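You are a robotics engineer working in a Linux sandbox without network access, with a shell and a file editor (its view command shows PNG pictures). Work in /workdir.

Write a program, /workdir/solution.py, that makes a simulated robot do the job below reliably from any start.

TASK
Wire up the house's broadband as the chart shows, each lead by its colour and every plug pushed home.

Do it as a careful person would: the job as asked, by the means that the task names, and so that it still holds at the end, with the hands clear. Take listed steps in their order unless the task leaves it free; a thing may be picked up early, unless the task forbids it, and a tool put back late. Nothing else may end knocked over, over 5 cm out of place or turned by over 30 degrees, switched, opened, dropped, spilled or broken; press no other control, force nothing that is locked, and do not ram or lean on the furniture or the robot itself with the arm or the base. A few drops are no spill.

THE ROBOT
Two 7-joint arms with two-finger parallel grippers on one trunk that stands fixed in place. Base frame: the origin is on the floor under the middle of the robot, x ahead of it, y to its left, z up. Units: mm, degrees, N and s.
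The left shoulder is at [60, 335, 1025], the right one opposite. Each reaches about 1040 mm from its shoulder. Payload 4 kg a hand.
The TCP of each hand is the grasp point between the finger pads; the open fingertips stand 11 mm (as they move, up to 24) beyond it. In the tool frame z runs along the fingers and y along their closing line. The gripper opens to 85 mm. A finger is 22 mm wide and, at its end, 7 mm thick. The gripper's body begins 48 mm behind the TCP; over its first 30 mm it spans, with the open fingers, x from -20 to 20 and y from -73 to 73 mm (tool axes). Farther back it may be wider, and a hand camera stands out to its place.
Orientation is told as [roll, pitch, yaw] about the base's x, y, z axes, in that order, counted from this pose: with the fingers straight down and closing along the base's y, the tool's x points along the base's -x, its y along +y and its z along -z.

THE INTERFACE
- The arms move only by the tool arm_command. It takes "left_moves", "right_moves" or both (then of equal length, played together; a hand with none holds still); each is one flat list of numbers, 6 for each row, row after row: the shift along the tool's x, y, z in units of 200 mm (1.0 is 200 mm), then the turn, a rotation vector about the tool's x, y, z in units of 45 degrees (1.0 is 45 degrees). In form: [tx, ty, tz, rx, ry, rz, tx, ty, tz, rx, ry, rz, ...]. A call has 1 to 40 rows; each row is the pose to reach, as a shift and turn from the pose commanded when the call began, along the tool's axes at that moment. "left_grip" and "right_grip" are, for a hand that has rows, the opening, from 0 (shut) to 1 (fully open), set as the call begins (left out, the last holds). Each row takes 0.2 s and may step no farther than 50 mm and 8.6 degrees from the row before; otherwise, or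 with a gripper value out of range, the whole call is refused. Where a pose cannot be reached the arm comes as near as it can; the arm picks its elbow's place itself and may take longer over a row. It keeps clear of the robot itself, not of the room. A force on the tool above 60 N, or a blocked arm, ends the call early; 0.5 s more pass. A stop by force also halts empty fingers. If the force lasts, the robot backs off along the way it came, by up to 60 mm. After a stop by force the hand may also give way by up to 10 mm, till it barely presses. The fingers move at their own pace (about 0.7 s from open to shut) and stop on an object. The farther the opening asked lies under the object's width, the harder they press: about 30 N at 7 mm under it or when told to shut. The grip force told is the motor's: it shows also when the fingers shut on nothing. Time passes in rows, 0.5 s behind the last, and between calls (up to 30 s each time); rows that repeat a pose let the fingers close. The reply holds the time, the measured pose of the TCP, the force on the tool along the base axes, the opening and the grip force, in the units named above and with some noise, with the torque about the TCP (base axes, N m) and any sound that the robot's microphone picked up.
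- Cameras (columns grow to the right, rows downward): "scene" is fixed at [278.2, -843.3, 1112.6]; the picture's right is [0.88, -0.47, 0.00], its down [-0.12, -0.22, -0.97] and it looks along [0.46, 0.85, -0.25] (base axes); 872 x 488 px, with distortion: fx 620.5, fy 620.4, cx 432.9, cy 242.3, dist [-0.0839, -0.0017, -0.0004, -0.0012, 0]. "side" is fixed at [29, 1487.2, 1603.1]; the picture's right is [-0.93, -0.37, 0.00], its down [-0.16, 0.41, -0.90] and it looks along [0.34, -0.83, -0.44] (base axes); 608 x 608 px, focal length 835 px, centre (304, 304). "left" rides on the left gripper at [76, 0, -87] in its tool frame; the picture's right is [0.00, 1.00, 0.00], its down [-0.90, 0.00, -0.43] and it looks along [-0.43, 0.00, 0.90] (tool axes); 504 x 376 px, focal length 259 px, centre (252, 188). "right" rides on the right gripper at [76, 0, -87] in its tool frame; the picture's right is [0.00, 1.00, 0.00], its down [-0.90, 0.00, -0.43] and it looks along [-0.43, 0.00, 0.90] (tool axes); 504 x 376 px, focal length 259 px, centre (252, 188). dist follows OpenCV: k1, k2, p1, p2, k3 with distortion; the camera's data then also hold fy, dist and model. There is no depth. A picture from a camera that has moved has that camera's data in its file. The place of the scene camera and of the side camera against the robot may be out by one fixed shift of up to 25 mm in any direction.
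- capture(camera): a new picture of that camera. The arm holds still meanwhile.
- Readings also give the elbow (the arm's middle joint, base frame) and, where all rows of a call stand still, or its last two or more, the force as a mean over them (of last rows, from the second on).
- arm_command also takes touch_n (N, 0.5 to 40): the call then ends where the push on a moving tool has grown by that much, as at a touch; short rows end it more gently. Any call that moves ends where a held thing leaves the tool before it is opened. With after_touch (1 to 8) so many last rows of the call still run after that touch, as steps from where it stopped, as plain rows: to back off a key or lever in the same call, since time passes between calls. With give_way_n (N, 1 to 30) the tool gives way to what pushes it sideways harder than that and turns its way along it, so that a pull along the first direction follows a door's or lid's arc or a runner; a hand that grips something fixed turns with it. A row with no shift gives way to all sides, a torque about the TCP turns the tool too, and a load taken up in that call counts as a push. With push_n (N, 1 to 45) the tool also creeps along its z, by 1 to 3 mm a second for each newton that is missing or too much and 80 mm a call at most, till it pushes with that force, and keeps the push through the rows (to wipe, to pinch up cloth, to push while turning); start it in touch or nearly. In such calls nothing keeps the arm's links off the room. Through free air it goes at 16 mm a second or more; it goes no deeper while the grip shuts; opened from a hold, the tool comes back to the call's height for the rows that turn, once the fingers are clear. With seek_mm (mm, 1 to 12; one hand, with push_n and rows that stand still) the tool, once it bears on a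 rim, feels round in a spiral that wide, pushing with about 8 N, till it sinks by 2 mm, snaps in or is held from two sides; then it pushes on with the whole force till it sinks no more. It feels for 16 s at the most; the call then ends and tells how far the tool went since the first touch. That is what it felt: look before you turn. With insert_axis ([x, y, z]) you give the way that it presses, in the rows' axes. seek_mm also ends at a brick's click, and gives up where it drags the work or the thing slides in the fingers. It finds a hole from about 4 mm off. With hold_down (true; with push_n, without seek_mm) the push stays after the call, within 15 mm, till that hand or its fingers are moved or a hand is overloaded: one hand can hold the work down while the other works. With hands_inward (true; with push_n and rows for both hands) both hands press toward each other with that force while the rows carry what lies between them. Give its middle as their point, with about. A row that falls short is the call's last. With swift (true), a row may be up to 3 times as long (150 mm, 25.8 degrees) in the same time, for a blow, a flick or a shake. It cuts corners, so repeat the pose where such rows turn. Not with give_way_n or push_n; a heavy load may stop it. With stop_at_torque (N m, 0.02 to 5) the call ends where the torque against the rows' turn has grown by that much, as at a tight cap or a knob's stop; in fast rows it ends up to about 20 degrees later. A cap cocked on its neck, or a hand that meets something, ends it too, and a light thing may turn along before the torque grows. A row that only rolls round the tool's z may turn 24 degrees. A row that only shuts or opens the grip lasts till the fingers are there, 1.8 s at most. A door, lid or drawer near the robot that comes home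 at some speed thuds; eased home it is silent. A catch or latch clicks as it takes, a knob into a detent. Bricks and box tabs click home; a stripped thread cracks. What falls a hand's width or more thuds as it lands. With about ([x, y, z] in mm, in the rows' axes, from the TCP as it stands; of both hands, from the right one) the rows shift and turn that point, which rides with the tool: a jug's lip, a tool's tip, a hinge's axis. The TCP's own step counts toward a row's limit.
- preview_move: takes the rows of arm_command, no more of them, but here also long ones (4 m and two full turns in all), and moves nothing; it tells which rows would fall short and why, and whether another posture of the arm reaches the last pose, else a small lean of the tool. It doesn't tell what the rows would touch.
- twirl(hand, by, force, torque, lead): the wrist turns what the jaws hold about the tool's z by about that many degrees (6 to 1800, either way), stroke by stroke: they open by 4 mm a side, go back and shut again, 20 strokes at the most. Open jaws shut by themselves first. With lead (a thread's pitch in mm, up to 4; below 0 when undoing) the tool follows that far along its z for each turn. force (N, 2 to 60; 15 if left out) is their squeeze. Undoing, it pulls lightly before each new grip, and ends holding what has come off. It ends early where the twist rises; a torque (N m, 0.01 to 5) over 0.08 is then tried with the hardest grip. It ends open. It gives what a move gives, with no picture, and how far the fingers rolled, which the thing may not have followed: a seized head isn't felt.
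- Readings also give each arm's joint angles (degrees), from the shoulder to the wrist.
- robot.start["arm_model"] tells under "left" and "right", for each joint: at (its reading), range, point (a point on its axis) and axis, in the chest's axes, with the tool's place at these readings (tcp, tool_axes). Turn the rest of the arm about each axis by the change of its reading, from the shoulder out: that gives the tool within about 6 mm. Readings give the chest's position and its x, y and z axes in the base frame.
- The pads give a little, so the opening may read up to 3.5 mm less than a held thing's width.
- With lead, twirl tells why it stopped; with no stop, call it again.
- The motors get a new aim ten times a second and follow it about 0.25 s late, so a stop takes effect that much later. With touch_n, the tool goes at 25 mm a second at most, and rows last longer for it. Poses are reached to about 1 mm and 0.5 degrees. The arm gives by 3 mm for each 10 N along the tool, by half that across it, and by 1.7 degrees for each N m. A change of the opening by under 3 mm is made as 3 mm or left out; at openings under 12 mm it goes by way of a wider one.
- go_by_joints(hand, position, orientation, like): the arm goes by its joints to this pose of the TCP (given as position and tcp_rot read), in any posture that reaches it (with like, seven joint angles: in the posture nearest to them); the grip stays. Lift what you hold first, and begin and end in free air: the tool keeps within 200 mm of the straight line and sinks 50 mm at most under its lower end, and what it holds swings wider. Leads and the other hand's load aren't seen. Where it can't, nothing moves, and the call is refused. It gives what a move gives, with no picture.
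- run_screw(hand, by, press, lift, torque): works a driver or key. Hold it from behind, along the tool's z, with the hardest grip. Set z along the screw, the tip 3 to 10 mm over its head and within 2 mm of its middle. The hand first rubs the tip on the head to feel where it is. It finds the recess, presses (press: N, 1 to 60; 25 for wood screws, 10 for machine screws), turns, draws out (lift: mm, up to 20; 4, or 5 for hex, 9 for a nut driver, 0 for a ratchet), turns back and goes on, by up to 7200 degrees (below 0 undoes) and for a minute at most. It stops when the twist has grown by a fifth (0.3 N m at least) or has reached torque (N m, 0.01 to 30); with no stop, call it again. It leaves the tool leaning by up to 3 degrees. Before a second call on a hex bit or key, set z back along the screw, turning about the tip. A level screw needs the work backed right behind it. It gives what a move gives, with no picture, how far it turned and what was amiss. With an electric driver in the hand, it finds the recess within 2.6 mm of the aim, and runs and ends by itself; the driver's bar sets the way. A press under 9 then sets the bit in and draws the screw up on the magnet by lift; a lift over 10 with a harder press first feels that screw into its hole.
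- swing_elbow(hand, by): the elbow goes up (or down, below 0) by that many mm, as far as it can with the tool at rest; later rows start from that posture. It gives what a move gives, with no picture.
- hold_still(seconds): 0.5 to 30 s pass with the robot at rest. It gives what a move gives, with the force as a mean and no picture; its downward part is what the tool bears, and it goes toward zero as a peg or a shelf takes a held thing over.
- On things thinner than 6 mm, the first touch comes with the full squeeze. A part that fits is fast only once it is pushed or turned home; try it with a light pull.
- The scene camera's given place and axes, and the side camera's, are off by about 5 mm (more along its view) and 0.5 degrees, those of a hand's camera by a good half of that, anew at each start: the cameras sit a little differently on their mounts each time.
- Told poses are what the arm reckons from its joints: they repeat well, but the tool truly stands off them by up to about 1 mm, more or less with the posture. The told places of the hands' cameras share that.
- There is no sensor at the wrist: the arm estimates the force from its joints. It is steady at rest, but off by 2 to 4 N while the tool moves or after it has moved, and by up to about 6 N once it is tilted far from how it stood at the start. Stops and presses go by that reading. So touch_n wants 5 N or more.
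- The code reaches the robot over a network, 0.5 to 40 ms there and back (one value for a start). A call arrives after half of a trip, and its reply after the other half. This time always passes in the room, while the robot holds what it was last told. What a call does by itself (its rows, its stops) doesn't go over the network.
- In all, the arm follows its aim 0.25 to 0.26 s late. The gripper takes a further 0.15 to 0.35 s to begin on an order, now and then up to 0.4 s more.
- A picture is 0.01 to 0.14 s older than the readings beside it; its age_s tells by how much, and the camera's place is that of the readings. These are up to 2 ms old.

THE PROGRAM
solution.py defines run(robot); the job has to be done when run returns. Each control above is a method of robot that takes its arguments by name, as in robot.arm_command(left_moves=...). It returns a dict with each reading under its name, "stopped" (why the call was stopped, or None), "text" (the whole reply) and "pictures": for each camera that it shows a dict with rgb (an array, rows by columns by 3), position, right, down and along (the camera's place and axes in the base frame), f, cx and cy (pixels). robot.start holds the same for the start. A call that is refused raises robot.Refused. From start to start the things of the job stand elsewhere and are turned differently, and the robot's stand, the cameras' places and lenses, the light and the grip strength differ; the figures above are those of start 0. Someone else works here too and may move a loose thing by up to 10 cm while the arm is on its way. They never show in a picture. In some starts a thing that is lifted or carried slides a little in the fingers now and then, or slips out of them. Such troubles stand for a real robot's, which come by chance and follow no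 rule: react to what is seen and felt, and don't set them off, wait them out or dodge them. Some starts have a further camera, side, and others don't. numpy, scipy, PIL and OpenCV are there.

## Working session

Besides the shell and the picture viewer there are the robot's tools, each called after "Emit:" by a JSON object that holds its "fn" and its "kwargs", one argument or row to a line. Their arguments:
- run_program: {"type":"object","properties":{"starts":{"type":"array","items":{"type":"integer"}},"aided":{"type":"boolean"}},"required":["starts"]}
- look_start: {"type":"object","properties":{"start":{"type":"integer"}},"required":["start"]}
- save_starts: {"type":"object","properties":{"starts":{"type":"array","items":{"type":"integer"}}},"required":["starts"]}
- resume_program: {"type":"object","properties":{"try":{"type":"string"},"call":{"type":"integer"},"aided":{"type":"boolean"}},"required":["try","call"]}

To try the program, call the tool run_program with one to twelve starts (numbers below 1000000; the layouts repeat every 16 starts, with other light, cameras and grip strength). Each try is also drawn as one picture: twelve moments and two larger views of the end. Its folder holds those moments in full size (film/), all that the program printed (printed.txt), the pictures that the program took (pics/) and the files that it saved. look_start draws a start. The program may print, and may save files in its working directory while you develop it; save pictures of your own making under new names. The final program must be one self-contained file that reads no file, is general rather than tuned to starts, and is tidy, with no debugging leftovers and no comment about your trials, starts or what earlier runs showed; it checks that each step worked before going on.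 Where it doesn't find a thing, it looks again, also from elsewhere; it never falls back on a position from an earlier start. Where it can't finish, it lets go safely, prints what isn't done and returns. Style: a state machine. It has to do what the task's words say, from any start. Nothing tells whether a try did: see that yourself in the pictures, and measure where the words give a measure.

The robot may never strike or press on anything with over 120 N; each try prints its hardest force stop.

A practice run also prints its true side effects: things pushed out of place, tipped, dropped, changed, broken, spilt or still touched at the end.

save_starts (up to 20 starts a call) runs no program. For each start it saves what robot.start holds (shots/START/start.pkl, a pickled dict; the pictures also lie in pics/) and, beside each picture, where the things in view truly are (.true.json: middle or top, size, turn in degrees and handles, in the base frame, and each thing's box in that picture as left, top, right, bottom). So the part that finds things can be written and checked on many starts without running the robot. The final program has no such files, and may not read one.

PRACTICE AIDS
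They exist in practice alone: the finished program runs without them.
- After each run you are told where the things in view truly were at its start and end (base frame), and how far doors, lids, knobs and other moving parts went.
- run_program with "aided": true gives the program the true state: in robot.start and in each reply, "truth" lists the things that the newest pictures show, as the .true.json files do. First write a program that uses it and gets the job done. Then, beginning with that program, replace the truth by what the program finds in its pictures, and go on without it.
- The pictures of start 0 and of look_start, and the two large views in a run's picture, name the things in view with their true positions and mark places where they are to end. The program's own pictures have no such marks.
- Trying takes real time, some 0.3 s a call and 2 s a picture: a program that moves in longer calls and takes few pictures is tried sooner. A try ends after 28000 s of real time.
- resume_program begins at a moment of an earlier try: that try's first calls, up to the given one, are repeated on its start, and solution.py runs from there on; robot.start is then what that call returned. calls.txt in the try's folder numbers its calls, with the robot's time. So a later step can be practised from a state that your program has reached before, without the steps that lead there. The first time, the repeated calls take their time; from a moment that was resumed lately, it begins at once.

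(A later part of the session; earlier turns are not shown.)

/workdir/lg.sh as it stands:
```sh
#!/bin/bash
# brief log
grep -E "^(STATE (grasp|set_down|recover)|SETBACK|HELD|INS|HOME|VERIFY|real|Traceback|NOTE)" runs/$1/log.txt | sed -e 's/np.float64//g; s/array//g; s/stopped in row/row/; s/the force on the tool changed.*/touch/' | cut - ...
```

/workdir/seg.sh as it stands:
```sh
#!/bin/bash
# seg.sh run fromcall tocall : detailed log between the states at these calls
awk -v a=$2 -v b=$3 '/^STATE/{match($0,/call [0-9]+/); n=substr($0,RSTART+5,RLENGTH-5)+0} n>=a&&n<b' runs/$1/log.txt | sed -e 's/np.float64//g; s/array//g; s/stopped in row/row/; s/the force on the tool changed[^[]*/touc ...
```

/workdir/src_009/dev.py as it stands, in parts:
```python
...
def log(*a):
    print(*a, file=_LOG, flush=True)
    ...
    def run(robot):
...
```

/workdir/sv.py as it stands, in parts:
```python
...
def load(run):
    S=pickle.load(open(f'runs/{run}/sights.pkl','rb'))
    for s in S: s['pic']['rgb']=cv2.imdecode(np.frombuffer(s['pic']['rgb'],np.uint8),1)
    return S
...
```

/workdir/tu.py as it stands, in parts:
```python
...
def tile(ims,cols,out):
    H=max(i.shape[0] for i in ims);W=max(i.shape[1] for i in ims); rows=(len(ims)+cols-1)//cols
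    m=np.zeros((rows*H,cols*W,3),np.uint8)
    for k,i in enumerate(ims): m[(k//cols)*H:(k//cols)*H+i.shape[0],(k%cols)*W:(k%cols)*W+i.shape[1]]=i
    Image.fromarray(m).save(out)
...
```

```bash
cd /workdir && ./seg.sh 009_start22 75 110 170 | grep -v "^ \[" | head -40; grep -n "pic#" runs/009_start22/log.txt | sed -n 22,30p | head -3; ./seg.sh 009_start23 115 152 170| grep -v "^ \[" | head -30;  ./seg.sh 009_start25 75 135 170| grep -v "^ \[" | head -60
```

```text
STATE plan (call 78) t119
STATE inspect (call 78) yellow s3 [865.7 309.2 745.3] y30 p2 r2 hold0 hp-22 move t119
 fit[25] yellow [863.6 308.6 745.7] y32.6 p2.6 r-6.7 q0.95 | true [864.0, 309.0, 746.0] y34 t90 h13
 fit[25, 26] yellow [864.9 308.5 744. ] y34.1 p-0.0 r-0.3 q0.94 | true [864.0, 309.0, 746.0] y34 t90 h13
 fit[26] yellow [864.1 308.1 744.8] y34.5 p0.0 r-0.0 q0.96 | true [864.0, 309.0, 746.0] y34 t90 h13
SETBACK there is no room to take the plug
STATE recover (call 82) t124
STATE survey (call 84) t127
 fit[27] yellow [894.3 260.2 745.8] y26.2 p3.7 r-1.6 q0.69 | true [897.0, 261.0, 746.0] y34 t90 h13
 fit[28] yellow [866.3 307.5 745.4] y28.7 p2.0 r1.7 q0.75 | true [864.0, 309.0, 746.0] y34 t90 h13
 fit[28] yellow [899.3 259.3 745.1] y27.1 p1.6 r-0.0 q0.74 | true [897.0, 261.0, 746.0] y34 t90 h13
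STATE plan (call 88) t135
SETBACK neither hand has room to take a plug
STATE recover (call 88) t135
STATE survey (call 90) t138
 fit[29] yellow [895.9 260.8 745.8] y27.7 p4.3 r-1.0 q0.71 | true [897.0, 261.0, 746.0] y34 t90 h13
 fit[30] yellow [866. 307.6 745.3] y29.5 p1.7 r2.2 q0.76 | true [864.0, 309.0, 746.0] y34 t90 h13
 fit[30] yellow [899.9 259.7 745.1] y27.2 p1.6 r-0.0 q0.72 | true [897.0, 261.0, 746.0] y34 t90 h13
STATE plan (call 94) t144
STATE inspect (call 94) yellow s3 [866. 307.6 745.3] y29 p2 r2 hold0 hp-22 move t144
 fit[31] yellow [864.1 308. 745.5] y33.0 p1.7 r-6.0 q0.95 | true [864.0, 309.0, 746.0] y34 t90 h13
 fit[31, 32] yellow [863.8 308. 745.6] y33.3 p1.8 r-6.8 q0.95 | true [864.0, 309.0, 746.0] y34 t90 h13
 fit[32] yellow [864.1 308.7 744.8] y34.6 p0.0 r-0.0 q0.96 | true [864.0, 309.0, 746.0] y34 t90 h13
SETBACK there is no room to take the plug
STATE recover (call 98) t151
STATE survey (call 100) t154
 fit[33] yellow [890.9 258.5 745.9] y205.9 p-4.2 r2.3 q0.71 | true [897.0, 261.0, 746.0] y34 t90 h13
 fit[34] yellow [865.4 307.6 745.3] y29.3 p1.5 r2.1 q0.75 | true [864.0, 309.0, 746.0] y34 t90 h13
 fit[34] yellow [899.1 259.2 745.1] y27.1 p1.8 r0.1 q0.72 | true [897.0, 261.0, 746.0] y34 t90 h13
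STATE plan (call 104) t162
SETBACK neither hand has room to take a plug
STATE recover (call 104) t162
STATE survey (call 106) t165
 fit[35] yellow [893.8 259.2 745.7] y206.8 p-3.7 r1.4 q0.71 | true [897.0, 261.0, 746.0] y34 t90 h13
 fit[36] yellow [865.5 307.1 745.3] y28.4 p1.4 r2.6 q0.73 | true [864.0, 309.0, 746.0] y34 t90 h13
 fit[36] yellow [899. 259.2 745.2] y27.1 p1.8 r0.1 q0.73 | true [897.0, 261.0, 746.0] y34 t90 h13
91:   pic#21 ()
100:   pic#22 ()
119:   pic#23 ()
STATE grasp (call 115) yellow s3 [622.2 254.4 746.2] y-8 p-0 r-0 hold0 hp-16 t175
STATE carry (call 118) t179
 fit[36] yellow [626.9 23.2 776.3] y-0.2 p7.2 r0.0 q0.96 | true [629.0, 23.0, 776.0] y0 t83 h20
HELD yellow [-0.4 0.9 -0.3] -0.6 0.96
STATE insert (call 120) t183
INS yellow 0 0 short 8.9 [-7.7 2.8 3.4]
HOME yellow short -0.5 [ 9.7 0.7 -0.4]
STATE release (call 127) t190
STATE survey (call 130) t193
 fit[37] yellow [570.5 191.6 747.1] y100.3 p0.8 r-7.8 q0.89 | true [567.0, 191.0, 755.0] y104 t69 h38
 fit[38] yellow [570.6 183.4 747.2] y96.9 p2.1 r-4.1 q0.90 | true [567.0, 191.0, 755.0] y104 t69 h38
 fit[38] yellow [571.5 78.2 749.2] y265.5 p9.3 r-12.6 q0.35 | true [567.0, 191.0, 755.0] y104 t69 h38
 fit[38] yellow [578.7 123.1 748.6] y280.5 p4.9 r16.2 q0.38 | true [567.0, 191.0, 755.0] y104 t69 h38
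STATE plan (call 134) t198
STATE inspect (call 134) yellow s0 [570.6 183.4 747.2] y97 p2 r-4 hold0 hp-16 t198
 fit[39] yellow [568.1 193.8 747.5] y95.7 p6.1 r1.8 q0.88 | true [567.0, 191.0, 755.0] y104 t69 h38
 fit[39, 40] yellow [567.2 189.6 754.1] y90.9 p20.7 r-32.2 q0.94 | true [567.0, 191.0, 755.0] y104 t69 h38
STATE grasp (call 138) yellow s0 [567.2 189.6 754.1] y91 p21 r-32 hold0 hp-16 t203
SETBACK the fingers shut to 20.3 mm, which isn't the plug's width
STATE recover (call 141) t207
STATE survey (call 143) t210
 fit[41] yellow [569.4 190.9 747.2] y100.8 p1.0 r-9.0 q0.90 | true [567.0, 191.0, 755.0] y104 t69 h38
 fit[42] yellow [570.1 183.2 747.2] y97.2 p2.2 r-3.7 q0.90 | true [567.0, 191.0, 755.0] y104 t69 h38
 fit[42] yellow [562.6 49.6 747.7] y249.7 p-4.1 r-4.3 q0.52 | true [666.0, 22.0, 788.0] y0 t90 h14
 fit[42] yellow [577.9 123.9 748.8] y86.9 p-4.2 r-27.0 q0.36 | true [567.0, 191.0, 755.0] y104 t69 h38
STATE plan (call 147) t217
STATE inspect (call 147) yellow s0 [570.1 183.2 747.2] y97 p2 r-4 hold1 hp-16 t217
 fit[43] yellow [567.6 194.2 747.2] y96.5 p4.6 r1.9 q0.89 | true [567.0, 191.0, 755.0] y104 t69 h38
 fit[43, 44] yellow [566.7 189.9 754.3] y91.3 p20.5 r-32.2 q0.94 | true [567.0, 191.0, 755.0] y104 t69 h38
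STATE grasp (call 151) yellow s0 [566.7 189.9 754.3] y91 p20 r-32 hold1 hp-16 t222
STATE release (call 75) t115
STATE survey (call 78) t119
 fit[23] black [654.6 282.6 746.6] y236.0 p3.7 r1.4 q0.58 | true [663.0, 296.0, 747.0] y-134 t89 h17
 fit[23] black [623.4 255.7 745.4] y219.3 p0.2 r-1.1 q0.51 | true [663.0, 296.0, 747.0] y-134 t89 h17
 fit[24] black [664.9 290. 746. ] y41.3 p0.6 r-0.9 q0.52 | true [663.0, 296.0, 747.0] y-134 t89 h17
 fit[24] black [623.7 255.5 745.8] y220.4 p2.0 r-3.0 q0.49 | true [663.0, 296.0, 747.0] y-134 t89 h17
 fit[25] black [678.9 287.7 746.7] y171.3 p3.0 r1.6 q0.75 | true [678.0, 285.0, 747.0] y-152 t92 h19
 fit[25] black [790.7 282.3 747.3] y-6.2 p9.3 r-7.4 q0.42 | true [678.0, 285.0, 747.0] y-152 t92 h19
 fit[26] black [674.3 297.8 747.9] y156.3 p-2.6 r-0.7 q0.75 | true [663.0, 296.0, 747.0] y-134 t89 h17
 fit[26] black [787.5 282.7 747.6] y-7.9 p10.1 r-8.4 q0.45 | true [678.0, 285.0, 747.0] y-152 t92 h19
 fit[26] black [723.9 277.6 746.2] y188.3 p2.3 r-1.4 q0.75 | true [678.0, 285.0, 747.0] y-152 t92 h19
STATE plan (call 86) t131
STATE inspect (call 86) black s2 [678.9 287.7 746.7] y171 p3 r2 hold2 hp-39 back move t131
 fit[27] black [652.5 277.2 751.9] y202.5 p16.7 r-9.2 q0.64 | true [663.0, 296.0, 747.0] y-134 t89 h17
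 fit[27] black [657. 279.1 751.3] y201.7 p14.0 r4.2 q0.72 | true [663.0, 296.0, 747.0] y-134 t89 h17
 fit[27, 28] black [648.5 275.8 755.6] y203.4 p26.8 r-55.9 q0.61 | true [663.0, 296.0, 747.0] y-134 t89 h17
STATE grasp (call 90) black s2 [648.5 275.8 755.6] y-157 p27 r-56 hold2 hp-10 back move t136
SETBACK the fingers shut to 0.0 mm, which isn't the plug's width
STATE recover (call 93) t140
STATE survey (call 95) t144
 fit[29] black [654.8 282.5 746.6] y235.8 p3.7 r-1.0 q0.59 | true [663.0, 296.0, 747.0] y-134 t89 h17
 fit[29] black [623.7 255.6 745.5] y218.1 p0.5 r-1.3 q0.52 | true [663.0, 296.0, 747.0] y-134 t89 h17
 fit[30] black [665.3 290.4 746. ] y41.8 p0.5 r1.0 q0.51 | true [663.0, 296.0, 747.0] y-134 t89 h17
 fit[30] black [625.2 256.2 745.7] y219.6 p1.5 r-3.6 q0.52 | true [663.0, 296.0, 747.0] y-134 t89 h17
 fit[31] black [678.5 287.6 746.9] y171.0 p3.1 r1.7 q0.74 | true [678.0, 285.0, 747.0] y-152 t92 h19
 fit[31] black [790.3 282.2 747.5] y-6.2 p9.8 r-5.0 q0.41 | true [678.0, 285.0, 747.0] y-152 t92 h19
 fit[32] black [674.5 297.9 747.5] y158.6 p2.1 r0.8 q0.75 | true [663.0, 296.0, 747.0] y-134 t89 h17
 fit[32] black [787.6 282.9 748.2] y-8.9 p11.9 r-7.8 q0.44 | true [678.0, 285.0, 747.0] y-152 t92 h19
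 fit[32] black [729.1 277.4 746.3] y188.9 p2.8 r-1.0 q0.75 | true [678.0, 285.0, 747.0] y-152 t92 h19
STATE plan (call 103) t157
STATE inspect (call 103) black s2 [674.5 297.9 747.5] y159 p2 r1 hold0 hp-16 back move t157
 fit[33] black [669.8 294.5 751.8] y167.0 p11.5 r3.5 q0.58 | true [663.0, 296.0, 747.0] y-134 t89 h17
 fit[33, 34] black [664.4 293.3 755.9] y168.7 p3.5 r-81.1 q0.56 | true [663.0, 296.0, 747.0] y-134 t89 h17
SETBACK the two views of the plug don't agree
STATE recover (call 107) t163
STATE survey (call 109) t166
 fit[35] black [653.6 281.9 746.6] y234.7 p3.8 r-0.7 q0.56 | true [663.0, 296.0, 747.0] y-134 t89 h17
 fit[35] black [662.3 294.4 745.9] y50.0 p-1.8 r-0.6 q0.61 | true [663.0, 296.0, 747.0] y-134 t89 h17
 fit[35] black [676.7 284.5 746.1] y25.7 p-2.3 r2.7 q0.60 | true [678.0, 285.0, 747.0] y-152 t92 h19
 fit[35] black [623.2 255.9 745.2] y218.7 p0.1 r-2.1 q0.50 | true [663.0, 296.0, 747.0] y-134 t89 h17
 fit[36] black [665.4 290.4 746. ] y41.6 p0.4 r-1.3 q0.52 | true [663.0, 296.0, 747.0] y-134 t89 h17
 fit[36] black [624.3 255.6 745.7] y219.4 p1.4 r-3.9 q0.50 | true [663.0, 296.0, 747.0] y-134 t89 h17
 fit[37] black [679.5 287.7 746.7] y170.5 p2.8 r4.6 q0.75 | true [678.0, 285.0, 747.0] y-152 t92 h19
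 fit[37] black [790.3 282.5 747.8] y-7.5 p11.2 r-3.3 q0.41 | true [678.0, 285.0, 747.0] y-152 t92 h19
 fit[38] black [673. 298. 748.3] y158.1 p4.2 r-0.9 q0.75 | true [663.0, 296.0, 747.0] y-134 t89 h17
 fit[38] black [787.3 282.8 748. ] y-9.0 p11.6 r-8.5 q0.45 | true [678.0, 285.0, 747.0] y-152 t92 h19
 fit[38] black [716.2 278. 746.5] y188.3 p3.1 r-0.9 q0.75 | true [678.0, 285.0, 747.0] y-152 t92 h19
STATE plan (call 117) t178
STATE inspect (call 117) black s2 [673. 298. 748.3] y158 p4 r-1 hold0 hp-16 back move t178
 fit[39] black [670.5 295.3 751.5] y166.0 p11.1 r-13.1 q0.58 | true [663.0, 296.0, 747.0] y-134 t89 h17
 fit[39, 40] black [667.3 294.8 754.9] y164.1 p2.2 r-52.5 q0.55 | true [663.0, 296.0, 747.0] y-134 t89 h17
SETBACK the two views of the plug don't agree
STATE recover (call 121) t183
STATE survey (call 123) t186
 fit[41] black [652.3 280.3 746.6] y234.0 p3.7 r1.8 q0.59 | true [663.0, 296.0, 747.0] y-134 t89 h17
 fit[41] black [675.7 284.2 746.5] y24.6 p-3.3 r0.0 q0.60 | true [678.0, 285.0, 747.0] y-152 t92 h19
 fit[41] black [623.5 255.9 745.6] y218.7 p0.9 r-1.8 q0.51 | true [663.0, 296.0, 747.0] y-134 t89 h17
 fit[42] black [665.2 290.3 746. ] y41.8 p0.3 r1.5 q0.52 | true [663.0, 296.0, 747.0] y-134 t89 h17
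 fit[42] black [623.7 255.2 745.8] y219.9 p1.8 r-3.0 q0.50 | true [663.0, 296.0, 747.0] y-134 t89 h17
 fit[43] black [678.8 288.4 747. ] y170.0 p3.3 r2.7 q0.76 | true [678.0, 285.0, 747.0] y-152 t92 h19
```

```bash
cd /workdir && python3 sv.py 009_start22 view/a.png 3 1 raw 24 25 26 && python3 sv.py 009_start23 view/b.png 3 1 raw 33 37 40 && python3 sv.py 009_start25 view/c.png 3 1 raw 13 20 24 && python3 - <<'E'
from PIL import Image
ims=[Image.open(f'view/{c}.png') for c in 'abc']
m=Image.new('RGB',(1512,376*3))
for k,i in enumerate(ims): m.paste(i,(0,376*k))
m.save('view/a.png')
E
```

```text
(no output)
```

View /workdir/view/a.png

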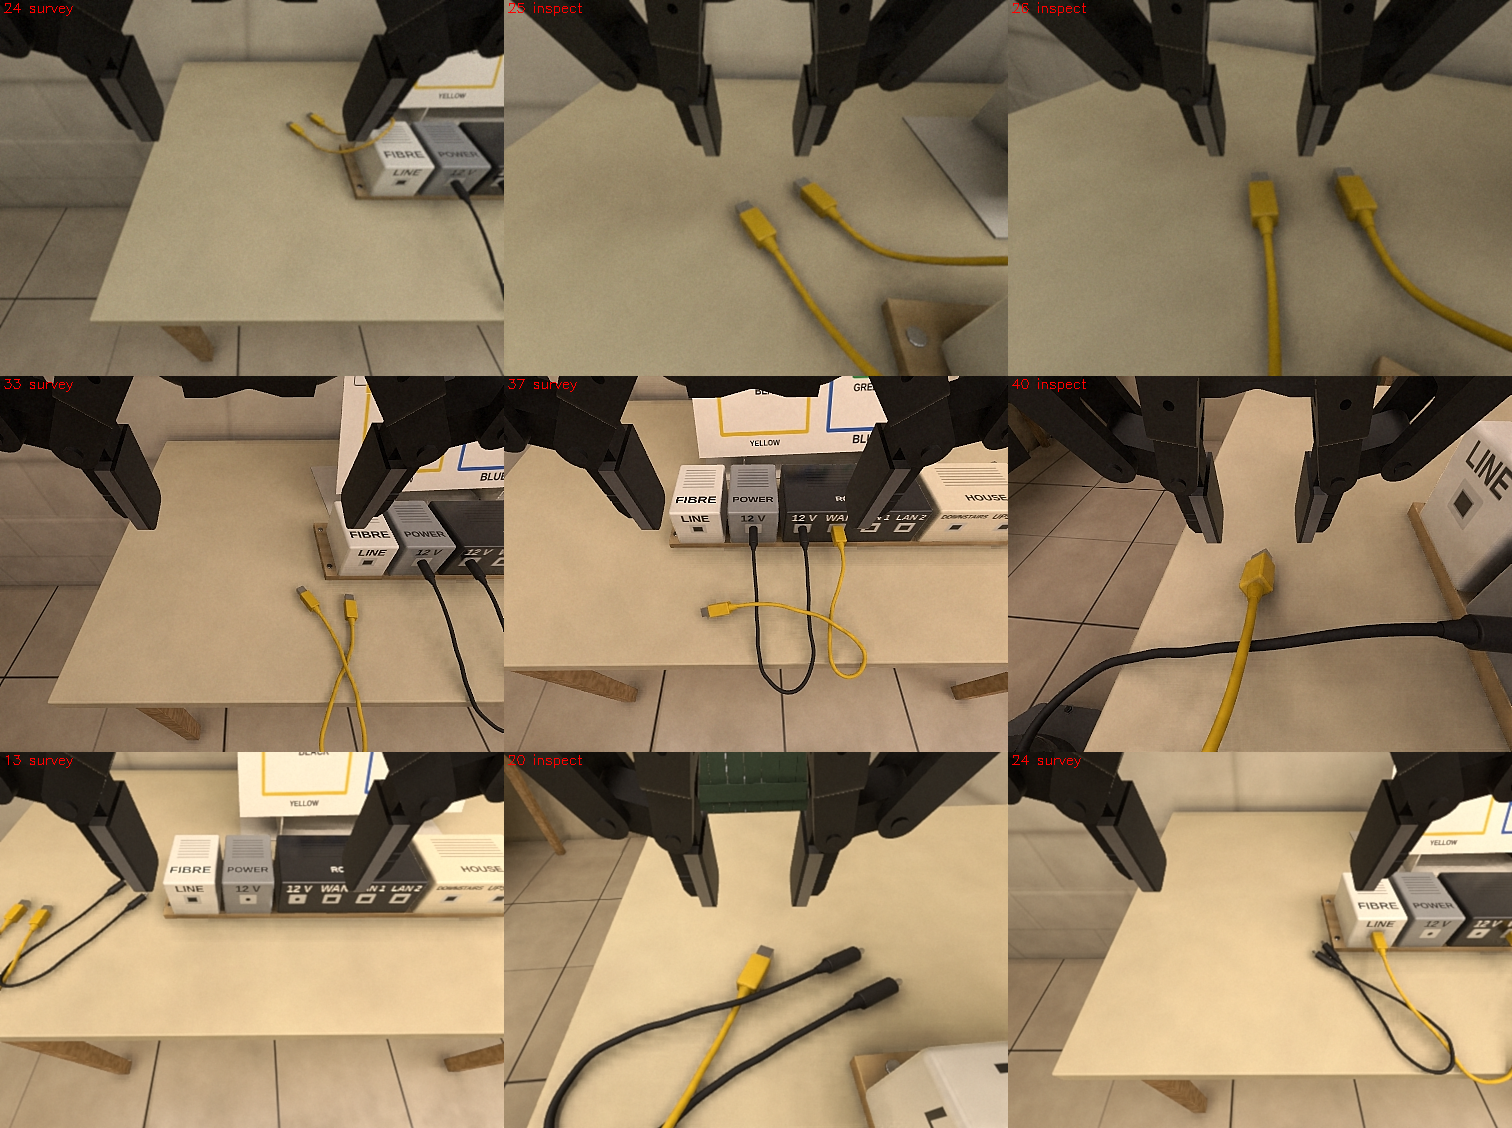

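```bash
cd /workdir && for s in 16 17 19 21 26 29; do echo == $s; ./lg.sh 009_start$s 110 | grep -v "^INS.* 0 0 short [4-8]\|VERIFY\|^STATE recover\|^HOME\|^real" | sed 's/STATE //; s/SETBACK/  !!/' | python3 -c "
import sys
L=sys.stdin.read().splitlines()
for i,l in enumerate(L):
    if l.startswith('HELD') and not (i+1<len(L) and not L[i+1].startswith('grasp')): continue
    if l.startswith('grasp') and 'hold0' in l and L[i+1].startswith('HELD') and (i+2>=len(L) or L[i+2].startswith('grasp')) and ('!!' not in L[i-1] and 'set_down' not in L[i-1]): continue
    print(l)
"; done; ./seg.sh 009_start23 83 92 170 | head -24
```

```text
== 16
grasp (call 37) yellow s3 [694.1 448.2 746.4] y-3 p5 r4 hold0 hp-16   t68
set_down (call 40)  t72
grasp (call 52) yellow s3 [633.3 307.9 745.4] y-11 p0 r-0 hold0 hp-16   t90
grasp (call 76) yellow s0 [585.4 351.9 749.5] y74 p3 r-12 hold2 hp-10   t120
HELD yellow [ 1.2 -0.3  0.9] 0.4 0.93
  !! there is no room to take the plug
grasp (call 110) black s2 [741.2 378.3 745.4] y13 p-0 r0 hold0 hp-16  move t163
set_down (call 113)  t166
grasp (call 125) black s2 [680.6 337.1 745.4] y-5 p0 r-0 hold0 hp-16   t185
HELD black [0.8 0.1 0.5] -0.6 0.97
INS black 0 2 short 5.3 [-5.2  0.6  0. ]
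== 17
grasp (call 68) black s1 [635.9 415.7 750.3] y60 p5 r2 hold2 hp-10   t118
grasp (call 96) yellow s3 [630.9 366.4 752.8] y-38 p-12 r-16 hold2 hp-10   t153
  !! the left hand stopped 5 mm off its aim
grasp (call 120) yellow s3 [646.5 372.4 748.7] y-56 p-2 r-19 hold2 hp-10   t189
  !! the left hand stopped 8 mm off its aim
grasp (call 144) yellow s3 [631.6 364.5 750. ] y-38 p-12 r-17 hold3 hp-10   t226
set_down (call 147)  t230
grasp (call 159) yellow s3 [628.3 -12.  746.2] y-26 p-0 r-0 hold0 hp-16   t251
grasp (call 284) blue s7 [ 577.7 -199.3  746.1] y-50 p-0 r-0 hold0 hp-16   t412
HELD blue [ 1.3 -0.9  1. ] -5.9 0.91
INS blue 0 0 short 10.7 [-11.8  -2.3   3.5]
INS blue 0 2 short 10.6 [-12.2  -1.9   2.1]
INS blue 0 -2 short 9.5 [-10.4   0.1   0.6]
  !! the plug doesn't snap home
set_down (call 315)  t443
grasp (call 327) blue s7 [ 626.6 -157.1  749.3] y-21 p-6 r-3 hold0 hp-16   t458
== 19
grasp (call 37) black s2 [742.3 317.5 746.2] y-9 p-0 r0 hold3 hp-10   t69
set_down (call 40)  t73
grasp (call 52) black s2 [638.7 236.1 746.2] y-15 p-0 r0 hold0 hp-16   t92
grasp (call 172) green s6 [ 612.1 -281.1  746. ] y-43 p0 r0 hold0 hp-16   t243
HELD green [ 0.2 -0.4  0.1] -5.0 0.89
INS green 0 0 short 10.8 [-12.   -0.8   2. ]
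INS green 0 2 short 11.1 [-13.4  -1.7   2.9]
INS green 0 -2 short 8.9 [-5.8 -1.  -8.1]
grasp (call 237) blue s7 [ 644.7 -202.8  746. ] y-51 p0 r0 hold2 hp-28   t318
  !! the right hand stopped 9 mm off its aim
grasp (call 249) blue s7 [ 645.1 -202.8  746. ] y-50 p0 r0 hold0 hp-32   t334
  !! the right hand stopped 17 mm off its aim
grasp (call 261) blue s7 [ 644.8 -202.5  746. ] y-51 p0 r-0 hold1 hp-28   t352
  !! the right hand stopped 13 mm off its aim
grasp (call 273) blue s7 [ 644.8 -202.6  746. ] y-51 p0 r0 hold3 hp-10   t369
  !! the right hand stopped 8 mm off its aim
grasp (call 285) blue s7 [ 644.9 -202.9  746. ] y-50 p0 r-0 hold4 hp-10   t390
  !! the right hand stopped 12 mm off its aim
  !! neither hand has room to take a plug
grasp (call 302) blue s7 [ 644.5 -202.6  746. ] y-51 p0 r-0 hold2 hp-28   t417
  !! the right hand stopped 9 mm off its aim
grasp (call 314) blue s7 [ 644.8 -202.7  746. ] y-51 p0 r-0 hold0 hp-32   t434
  !! the right hand stopped 16 mm off its aim
grasp (call 326) blue s7 [ 645.  -203.1  746. ] y-51 p0 r-0 hold1 hp-28   t452
  !! the right hand stopped 13 mm off its aim
grasp (call 338) blue s7 [ 645.1 -202.6  746. ] y-50 p0 r-0 hold3 hp-10   t470
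  !! the right hand stopped 7 mm off its aim
grasp (call 350) blue s7 [ 644.8 -202.9  746. ] y-50 p0 r0 hold4 hp-10   t489
  !! the fingers shut to 2.0 mm, which isn't the plug's width
grasp (call 365) blue s7 [ 631.3 -212.7  746. ] y-69 p0 r-0 hold1 hp-28   t514
== 21
grasp (call 37) black s2 [719.  325.6 745.1] y-11 p-3 r-11 hold2 hp-10   t69
set_down (call 40)  t73
grasp (call 53) black s2 [640.9 246.6 743.9] y-26 p-0 r-0 hold0 hp-16   t93
grasp (call 75) black s1 [688.1 364.5 744.9] y48 p3 r1 hold2 hp-10   t121
HELD black [-2.3  0.7 -1.5] -1.0 0.97
  !! the plug has slid in the fingers
set_down (call 80)  t130
grasp (call 92) black s1 [635.2 202.5 743.9] y14 p-0 r-0 hold0 hp-16   t148
grasp (call 210) blue s4 [ 857.3 -458.7  746.7] y2 p-0 r0 hold0 hp-22   t300
HELD blue [-0.2 -0.9 -0.1] -7.3 0.92
  !! the plug has slid in the fingers
set_down (call 215)  t312
grasp (call 227) blue s4 [ 634.7 -300.2  746.7] y33 p-0 r-0 hold0 hp-16   t331
grasp (call 253) blue s7 [ 540.5 -185.1  755.4] y-86 p15 r21 hold0 hp-16   t362
  !! the fingers shut to 20.0 mm, which isn't the plug's width
grasp (call 266) blue s7 [ 539.9 -186.1  754.1] y-86 p13 r23 hold1 hp-16   t381
  !! the fingers shut to 20.0 mm, which isn't the plug's width
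grasp (call 279) blue s7 [ 539.6 -186.3  754. ] y-87 p13 r20 hold2 hp-10   t402
  !! the fingers shut to 20.0 mm, which isn't the plug's width
grasp (call 292) blue s7 [ 539.3 -186.8  752.5] y-87 p12 r21 hold3 hp-10   t423
set_down (call 295)  t428
grasp (call 307) blue s7 [ 579.8 -201.7  754.3] y-67 p18 r-34 hold0 hp-16   t448
  !! the fingers shut to 20.5 mm, which isn't the plug's width
grasp (call 320) blue s7 [ 578.3 -201.2  754.9] y-68 p18 r39 hold1 hp-16   t468
  !! the fingers shut to 20.5 mm, which isn't the plug's width
grasp (call 333) blue s7 [ 577.9 -201.3  755. ] y-69 p18 r36 hold2 hp-10   t488
  !! the fingers shut to 20.5 mm, which isn't the plug's width
grasp (call 346) blue s7 [ 576.4 -201.   754.9] y-69 p18 r34 hold3 hp-10   t509
set_down (call 349)  t513
grasp (call 361) blue s7 [ 562.3 -192.2  753.4] y-67 p15 r10 hold0 hp-16   t535
HELD blue [ 1.3 -0.3  0.9] 3.1 0.83
INS blue 0 0 short 11.7 [-17.3  -1.4   6.5]
INS blue 0 2 short 7.4 [-4.4  0.9  1. ]
== 26
grasp (call 63) yellow s0 [573.8 347.  747.9] y67 p2 r-18 hold2 hp-10   t104
HELD yellow [0.  0.2 0. ] -3.8 0.96
INS yellow 0 0 short 10.2 [-13.9   1.2   3.9]
INS yellow 0 2 short 10.2 [-14.4   0.9   4.6]
INS yellow 0 -2 short 7.4 [-5.1 -0.3 -1.7]
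  !! the plug doesn't snap home
set_down (call 92)  t137
grasp (call 104) yellow s0 [625.7 200.2 745.5] y23 p0 r-0 hold0 hp-16   t153
grasp (call 127) black s2 [778.7 417.4 745.5] y11 p0 r-0 hold0 hp-16  move t178
set_down (call 131)  t183
grasp (call 143) black s2 [682.3 376.  745.5] y-6 p0 r0 hold0 hp-16   t202
grasp (call 234) green s5 [ 857.9 -303.2  746.1] y-24 p0 r-0 hold0 hp-22  move t320
set_down (call 237)  t324
grasp (call 250) green s5 [ 651.6 -279.   747.1] y2 p-4 r-4 hold0 hp-16   t345
== 29
grasp (call 37) black s2 [743.4 371.  745.2] y9 p0 r0 hold4 hp-34   t72
set_down (call 41)  t77
grasp (call 53) black s2 [632.9 302.3 745.2] y1 p0 r0 hold0 hp-16   t97
HELD black [0.4 0.5 0.3] -0.7 0.98
INS black 0 2 short 5.7 [-9.5  1.5  1.9]
grasp (call 201) green s5 [ 830.2 -306.8  746.5] y-33 p0 r-0 hold0 hp-16  move t289
set_down (call 204)  t294
grasp (call 216) green s5 [ 656.4 -294.7  746.5] y-1 p0 r0 hold0 hp-16   t315
grasp (call 240) green s6 [ 616.4 -217.5  746.5] y-55 p0 r-0 hold1 hp-16   t347
  !! the right hand stopped 7 mm off its aim
set_down (call 246)  t356
grasp (call 258) green s6 [639.2 -88.3 746.5] y-15 p0 r0 hold0 hp-16   t376
STATE grasp (call 83) yellow s3 [855.2 381.2 746.2] y32 p-0 r-0 hold0 hp-22 move t123
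 [123.9] l n3 [846.8 376.2 784.3] y31.5 p-22.0 l0.0 F[-0.7 -0.7 0.7] w36.5 
 [125.2] l n4 [846.8 375.8 767.3] y31.9 p-22.1 l0.0 F[-0.2 -0.4 0.8] w36.5 {'touch_n': 7} 
 [126.7] l n2 [846.7 375.9 767.3] y31.9 p-22.1 l0.0 F[-0.1 -0.5 0.9] w16.0 
STATE set_down (call 86) t127
 [131.0] l n19 [622.6 461. 797.9] y-0.1 p-22.3 l-0.1 F[ 0.4 -0.9 -0.2] w16.0 
 [133.1] l n8 [622.2 460.9 768. ] y-0.1 p-22.2 l-0.1 F[ 0.4 -0.4 2.5] w16.0 {'touch_n': 6} 
STATE release (call 88) t133
 [134.4] l n2 [622.2 460.9 767.9] y-0.1 p-22.2 l-0.1 F[ 0.3 -0.6 0.9] w25.9 
 [135.5] l n3 [613.2 460.8 791.2] y-0.1 p-22.3 l-0.1 F[ 1.1 -0.1 -1.3] w25.9 
STATE survey (call 90) t136
 [138.4] l n12 [509.2 140.4 999.4] y0.1 p-8.0 l0.4 F[-0.5 0.2 -1.3] w85.1 
 fit[27] yellow [638.4 461.7 746.4] y18.7 p-0.1 r1.6 q0.91 | true [640.0, 463.0, 746.0] y18 t90 h13
 fit[27] yellow [663.5 353.1 746.4] y-3.3 p0.4 r1.0 q0.90 | true [665.0, 354.0, 746.0] y-4 t90 h13
 fit[27] yellow [487.3 453. 746. ] y166.7 p0.9 r0.8 q0.57 | true [640.0, 463.0, 746.0] y18 t90 h13
 [141.2] l n8 [ 521.2 400.4 1018.7] y-0.5 p-14.9 l-0.4 F[ 0.8 -0.6 -0.4] w85.1 
 fit[28] yellow [638.9 463.2 746.3] y18.0 p0.2 r0.8 q0.89 | true [640.0, 463.0, 746.0] y18 t90 h13
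 fit[28] yellow [663.7 354.2 746.4] y-4.4 p0.0 r-2.0 q0.89 | true [665.0, 354.0, 746.0] y-4 t90 h13
 fit[28] yellow [473.2 393.9 745.9] y170.3 p0.1 r-0.5 q0.35 | true [640.0, 463.0, 746.0] y18 t90 h13
 fit[28] yellow [471.4 444.6 746.3] y189.6 p0.1 r-4.8 q0.34 | true [640.0, 463.0, 746.0] y18 t90 h13
```

```bash
cd /workdir && cat > pics_at.py <<'E'
"""pics_at.py out cols zoom run:call[:k] ... -> the k-th (default last) picture taken before that call's STATE line"""
import sys,re
from sv import *
a=sys.argv[1:]; out,cols,z=a[0],int(a[1]),float(a[2]); ims=[]; C={}
for spec in a[3:]:
    p=spec.split(':'); run='0'+p[0] if p[0][0]!='0' else p[0]; run=run.replace('s','_start'); call=int(p[1]); k=int(p[2]) if len(p)>2 else 0
    last=0
    for l in open(f'runs/{run}/log.txt'):
        m=re.match(r'STATE \w+ \(call (\d+)',l)
        if m and int(m[1])>=call: break
        m=re.search(r'pic#(\d+)',l)
        if m: last=int(m[1])
    if run not in C: C[run]=load(run)
    s=C[run][last+k]; im=cv2.resize(s['pic']['rgb'],None,fx=z,fy=z,interpolation=cv2.INTER_AREA if z<1 else cv2.INTER_CUBIC)
    im=np.ascontiguousarray(im[::-1,::-1]); cv2.putText(im,f"{spec} #{last+k} {s['state']}",(3,12),0,.45,(255,0,0),1); ims.append(im)
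tile(ims,cols,out)
E
python3 pics_at.py view/a.png 4 0.78 09s16:52:-2 09s16:110:-2 09s17:96:-2 09s17:96 09s19:37 09s19:237:-3 09s19:237 09s21:227:-2 09s21:253:-3 09s25:360:-3 09s29:37 09s29:240:-3 09s26:63:-2 09s26:127:-2 09s26:250:-2 09s29:258:-3; ./seg.sh 009_start29 240 247; ./seg.sh 009_start17 284 315 | cut -c1-100; ./seg.sh 009_start26 66 92 | cut -c1-100
```

```text
STATE grasp (call 240) green s6 [ 616.4 -217.5 746.5] y-55 p0 r-0 hold1 hp-16 t347
 [348.2] r n3 [ 611.5 -211. 785. ] y-55.3 p-16.3 l0.0 F[-0.1 0.3 -0.7] w24.3 
 [349.6] r n4 [ 612.8 -210.9 769.3] y-55.3 p-15.9 l0.2 F[-1.1 1.2 2.2] w24.3 {'touch_n': 7} 
 [350.5] r n1 [ 612.5 -210.8 768.6] y-55.7 p-16.0 l0.7 F[-1.3 1.5 4.4] w24.8 
 [351.2] r n1 [ 612.4 -210.9 768.8] y-55.6 p-15.8 l0.3 F[-1.9 0.6 5.9] w24.3 
 [352.6] r n2 [ 613.5 -210.1 768.6] y-55.6 p-15.6 l0.0 F[1.3 3.2 5.1] w16.0 
STATE carry (call 245) t353
 [356.4] r n16 [ 620.8 -103.4 792.7] y0.1 p-7.8 l-0.7 F[ 0.1 1.1 -2.5] w16.0 
SETBACK the right hand stopped 7 mm off its aim
STATE recover (call 246) t356
STATE set_down (call 246) t356
 [358.3] r n7 [623.9 -89.3 799.3] y0.0 p-15.2 l0.1 F[-0.9 1.8 0.3] w16.0 
 [360.5] r n8 [624.3 -89.4 768.9] y0.1 p-15.1 l0.2 F[-1.2 0.4 -1.5] w16.0 {'touch_n': 6} 
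STATE grasp (call 284) blue s7 [ 577.7 -199.3 746.1] y-50 p-0 r-0 hold0 hp-16 t412
 [413.2] r n3 [ 573.1 -193.3 784.8] y-50.2 p-15.8 l-0.1 F[-1.5 1.2 -0.3] w36.0 
 [414.6] r n4 [ 572.5 -193.1 766.2] y-50.2 p-15.8 l-0.1 F[-0.4 0. 0. ] w36.0 {'touch_n': 7} 
 [415.9] r n2 [ 572.9 -194.1 766.9] y-50.3 p-16.3 l0.1 F[-0.2 0.2 -0.3] w16.0 
STATE carry (call 287) t416
 [419.5] r n15 [ 624.2 -174.3 796.6] y-0.0 p-7.8 l-0.1 F[-0.6 0.7 -0.4] w16.0 
 fit[82] blue [ 626.9 -175.3 773.8] y-0.0 p2.6 r0.0 q0.91 | true [629.0, -174.0, 772.0] y0 t107 h28
HELD blue [ 1.3 -0.9 1. ] -5.9 0.91
STATE insert (call 289) t420
 [420.7] r n3 [ 640.1 -175.5 808.1] y-0.1 p-16.3 l0.0 F[-0.4 1.1 -0.6] w16.0 
 [421.4] r n1 [ 640.6 -174.6 809.1] y-0.1 p-16.3 l0.0 F[ 0.2 0.7 -1. ] w16.0 
 [422.1] r n1 [ 640.7 -174.5 807.9] y-0.1 p-16.2 l0.0 F[-0.2 0.8 -0.6] w16.0 
 [423.6] r n5 [ 647.1 -174.3 807.7] y-0.2 p-15.7 l-0.1 F[-12. -1.5 2.9] w16.0 
INS blue 0 0 short 10.7 [-11.8 -2.3 3.5]
 [424.5] r n2 [ 646.9 -174.3 807.3] y-0.1 p-16.2 l0.0 F[ 0.1 0.1 -0.8] w16.0 
 [425.2] r n1 [ 640. -175.3 811. ] y-0.1 p-16.3 l0.0 F[ 0.4 0.9 -0.6] w16.0 
 [425.9] r n1 [ 640.5 -174. 811. ] y-0.1 p-16.2 l0.0 F[ 0. 1.5 -0.1] w16.0 
 [426.7] r n1 [ 639.9 -174.8 809.5] y-0.1 p-16.3 l0.0 F[0.1 1.6 0.1] w16.0 
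 [428.2] r n5 [ 647.2 -175.1 809.4] y-0.2 p-16.0 l0.0 F[-12.1 -0.3 2.2] w16.0 
INS blue 0 2 short 10.6 [-12.2 -1.9 2.1]
 [429.1] r n2 [ 647.1 -175.4 809.7] y-0.1 p-16.4 l0.1 F[-1.8 2.3 -0.3] w16.0 
 [429.8] r n1 [ 640.4 -175. 806.4] y-0.2 p-16.7 l0.1 F[-0.2 -0.2 -0.6] w16.0 
 [431.3] r n5 [ 648.3 -174.8 803.9] y0.1 p-15.8 l0.0 F[-10.6 -0.1 0. ] w16.0 
INS blue 0 -2 short 9.5 [-10.4 0.1 0.6]
 [432.0] r n1 [ 651.3 -174.4 802.2] y0.1 p-15.6 l0.0 F[-8.3 -0.2 -3.7] w16.0 
 [432.7] r n1 [ 651.4 -174.4 802.3] y0.1 p-15.3 l-0.1 F[-13.9 -1.2 -3. ] w16.0 
 [433.4] r n1 [ 651.5 -174.3 802.4] y-0.0 p-15.0 l-0.4 F[-20. -2.5 -1.5] w16.0 
 [434.1] r n1 [ 651.7 -174.1 802.3] y-0.1 p-14.8 l-0.4 F[-26.5 -2.7 0.9] w16.0 
 [434.9] r n1 [ 652.8 -174.4 802. ] y0.1 p-14.3 l-0.2 F[-30.1 -4.4 0.2] w16.0 
 [435.6] r n1 [ 654.8 -174.3 800.9] y0.0 p-14.1 l-0.3 F[-32.2 -4.4 -0.1] w16.0 
 [436.3] r n1 [ 656.5 -174.6 800.6] y0.1 p-13.9 l-0.2 F[-32.4 -4.6 0. ] w16.0 
 [437.0] r n1 [ 658.7 -174.3 800.2] y0.0 p-13.9 l-0.3 F[-33.1 -4.8 -0.1] w16.0 
 [437.7] r n1 [ 659.1 -174.1 800.1] y-0.1 p-13.3 l-0.1 F[-34.7 -7.8 1.7] w16.0 
 [438.4] r n1 [ 660.5 -174.4 799.6] y-0.1 p-13.0 l0.0 F[-35.6 -8.3 2.1] w16.0 
 [439.1] r n1 [ 662. -174. 799.1] y-0.2 p-12.8 l-0.0 F[-36.1 -8.5 0.3] w16.0 
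 [439.8] r n1 [ 664.1 -173.9 798.2] y-0.2 p-12.5 l0.1 F[-37.3 -8.8 0.7] w16.0 
SETBACK the plug doesn't snap home
STATE recover (call 313) t440
 [440.7] r n2 [ 662.7 -174.1 797.5] y-0.2 p-16.3 l0.1 F[-3.4 -0.6 0. ] w16.0 
 [442.8] r n8 [ 627.3 -174. 797.4] y-0.2 p-16.6 l0.1 F[1.1 1.1 0.2] w16.0 
STATE carry (call 66) t108
 [112.1] l n18 [623.1 274.8 796.9] y0.1 p-8.1 l0.2 F[-0.7 1. 0.1] w16.5 
 fit[23] yellow [627.3 275.1 774.8] y0.1 p0.0 r0.0 q0.96 | true [628.0, 275.0, 778.0] y0 t94 h18
HELD yellow [0. 0.2 0. ] -3.8 0.96
STATE insert (call 68) t112
 [114.1] l n3 [640.5 276.6 808.7] y0.1 p-11.6 l0.0 F[-1.2 -0.6 -1.8] w16.0 
 [115.0] l n1 [640.4 275.7 807.7] y-0.4 p-12.1 l-0.3 F[-1.4 -0.1 -1.3] w16.0 
 [115.8] l n1 [642. 275.9 808.9] y0.2 p-11.9 l0.4 F[-1.4 0.2 -1. ] w16.0 
 [117.4] l n5 [648.2 276. 808. ] y-0.0 p-11.2 l0.5 F[-15.3 1.4 2.9] w16.0 
INS yellow 0 0 short 10.2 [-13.9 1.2 3.9]
 [119.1] l n2 [648. 276.1 808.6] y0.2 p-11.9 l0.4 F[-2.4 0.1 0.3] w16.0 
 [119.8] l n1 [641.2 276.9 811.3] y0.2 p-11.7 l-0.1 F[-0.8 0.9 -0.7] w16.0 
 [120.5] l n1 [640.9 276.1 809.9] y0.2 p-12.4 l0.2 F[-1. 0.9 -0.4] w16.0 
 [121.3] l n1 [640.9 276.2 810.7] y-0.2 p-11.7 l-0.1 F[-0.8 0.9 -1.4] w16.0 
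 [122.8] l n5 [648.2 276.3 811.2] y-0.3 p-11.1 l0.1 F[-15.2 1.8 3.2] w16.0 
INS yellow 0 2 short 10.2 [-14.4 0.9 4.6]
 [123.7] l n2 [648. 276. 812.1] y-0.3 p-11.7 l-0.1 F[-1.9 0.6 -0.1] w16.0 
 [124.7] l n2 [641.4 277.1 806.4] y0.1 p-11.8 l-0.1 F[-0.9 1.3 0.4] w16.0 
 [125.4] l n1 [640.8 276. 806.5] y0.1 p-11.9 l-0.1 F[-0.6 0.9 0.2] w16.0 
 [126.9] l n5 [651. 275.8 804.2] y-0.0 p-11.2 l-0.1 F[-5.7 0.6 -1.5] w16.0 
INS yellow 0 -2 short 7.4 [-5.1 -0.3 -1.7]
 [127.7] l n1 [651.6 275.9 804.2] y0.1 p-11.0 l-0.1 F[-10.1 1.4 -0.4] w16.0 
 [128.4] l n1 [652.4 275.8 804.4] y0.1 p-10.8 l-0.1 F[-16.3 2.2 3.3] w16.0 
 [129.1] l n1 [654.4 275.9 804.5] y-0.1 p-10.6 l-0.2 F[-17.7 1.5 2.4] w16.0 
 [129.9] l n1 [654.8 275.9 804.6] y-0.1 p-10.3 l-0.2 F[-23.4 2.9 4.4] w16.0 
 [130.6] l n1 [655.1 275.8 804.6] y-0.1 p-10.0 l-0.1 F[-28.4 3.4 5.4] w16.0 
 [131.3] l n1 [656.1 275.7 804.5] y0.0 p-9.6 l0.2 F[-33.4 4.5 6.4] w16.0 
 [132.1] l n1 [657.5 275.6 804.6] y-0.1 p-9.2 l0.2 F[-36.1 5. 5.8] w16.0 
 [132.8] l n1 [658.3 275.7 804.5] y-0.1 p-8.9 l0.3 F[-38.3 4.1 6.6] w16.0 
 [133.5] l n1 [665.5 275.7 804.1] y0.0 p-9.0 l0.1 F[-30.8 4.4 4.6] w16.0 
SETBACK the plug doesn't snap home
STATE recover (call 90) t134
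 [134.4] l n2 [664.7 275.9 803.8] y0.1 p-11.0 l0.0 F[-2.6 0.9 1.1] w16.0 
 [136.6] l n8 [626.9 276.1 804.1] y0.1 p-11.9 l-0.1 F[-2.2 0.4 -0.3] w16.0 Traceback (most recent call last):
  File "/workdir/pics_at.py", line 8, in <module>
    for l in open(f'runs/{run}/log.txt'):
             ~~~~^^^^^^^^^^^^^^^^^^^^^^^
FileNotFoundError: [Errno 2] No such file or directory: 'runs/09_start16/log.txt'
```

View /workdir/view/a.png

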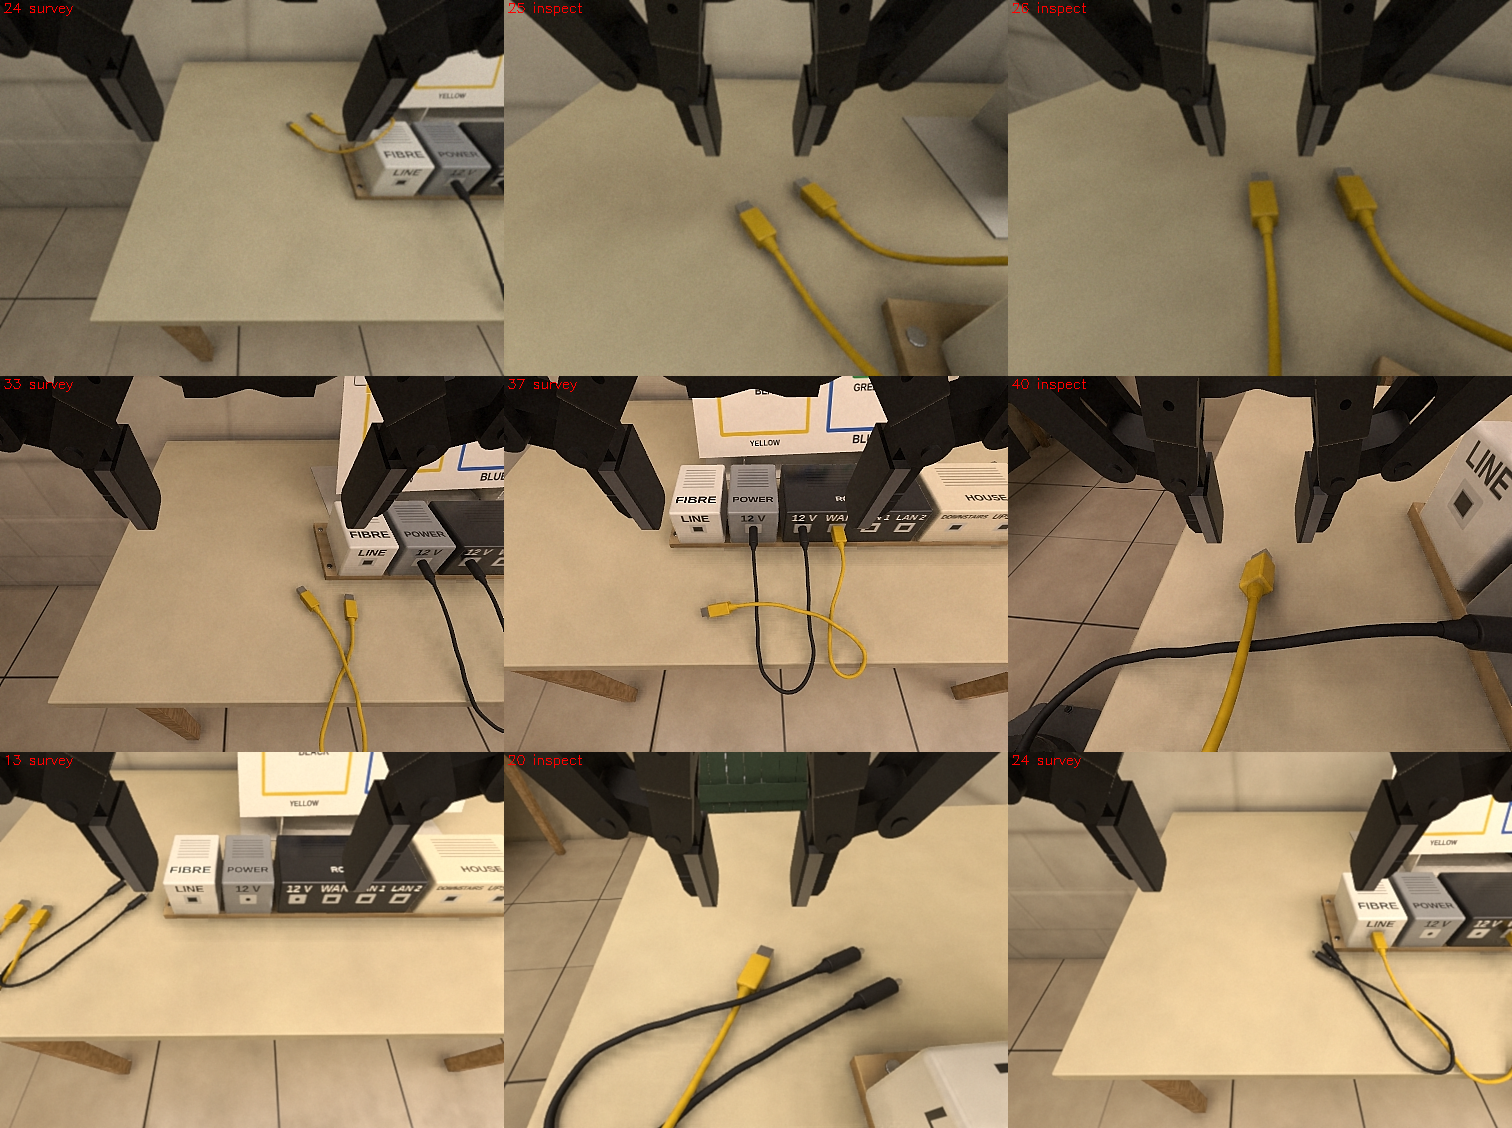

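```bash
cd /workdir && sed -i "s/run='0'+p\[0\] if p\[0\]\[0\]!='0' else p\[0\]/run='0'+p[0]/" pics_at.py && python3 pics_at.py view/a.png 4 0.78 09s16:52:-2 09s16:110:-2 09s17:96:-2 09s17:96 09s19:37 09s19:237:-3 09s19:237 09s21:227:-2 09s21:253:-3 09s25:360:-3 09s29:37 09s29:240:-3 09s26:63:-2 09s26:127:-2 09s26:250:-2 09s29:258:-3
```

```text
(no output)
```

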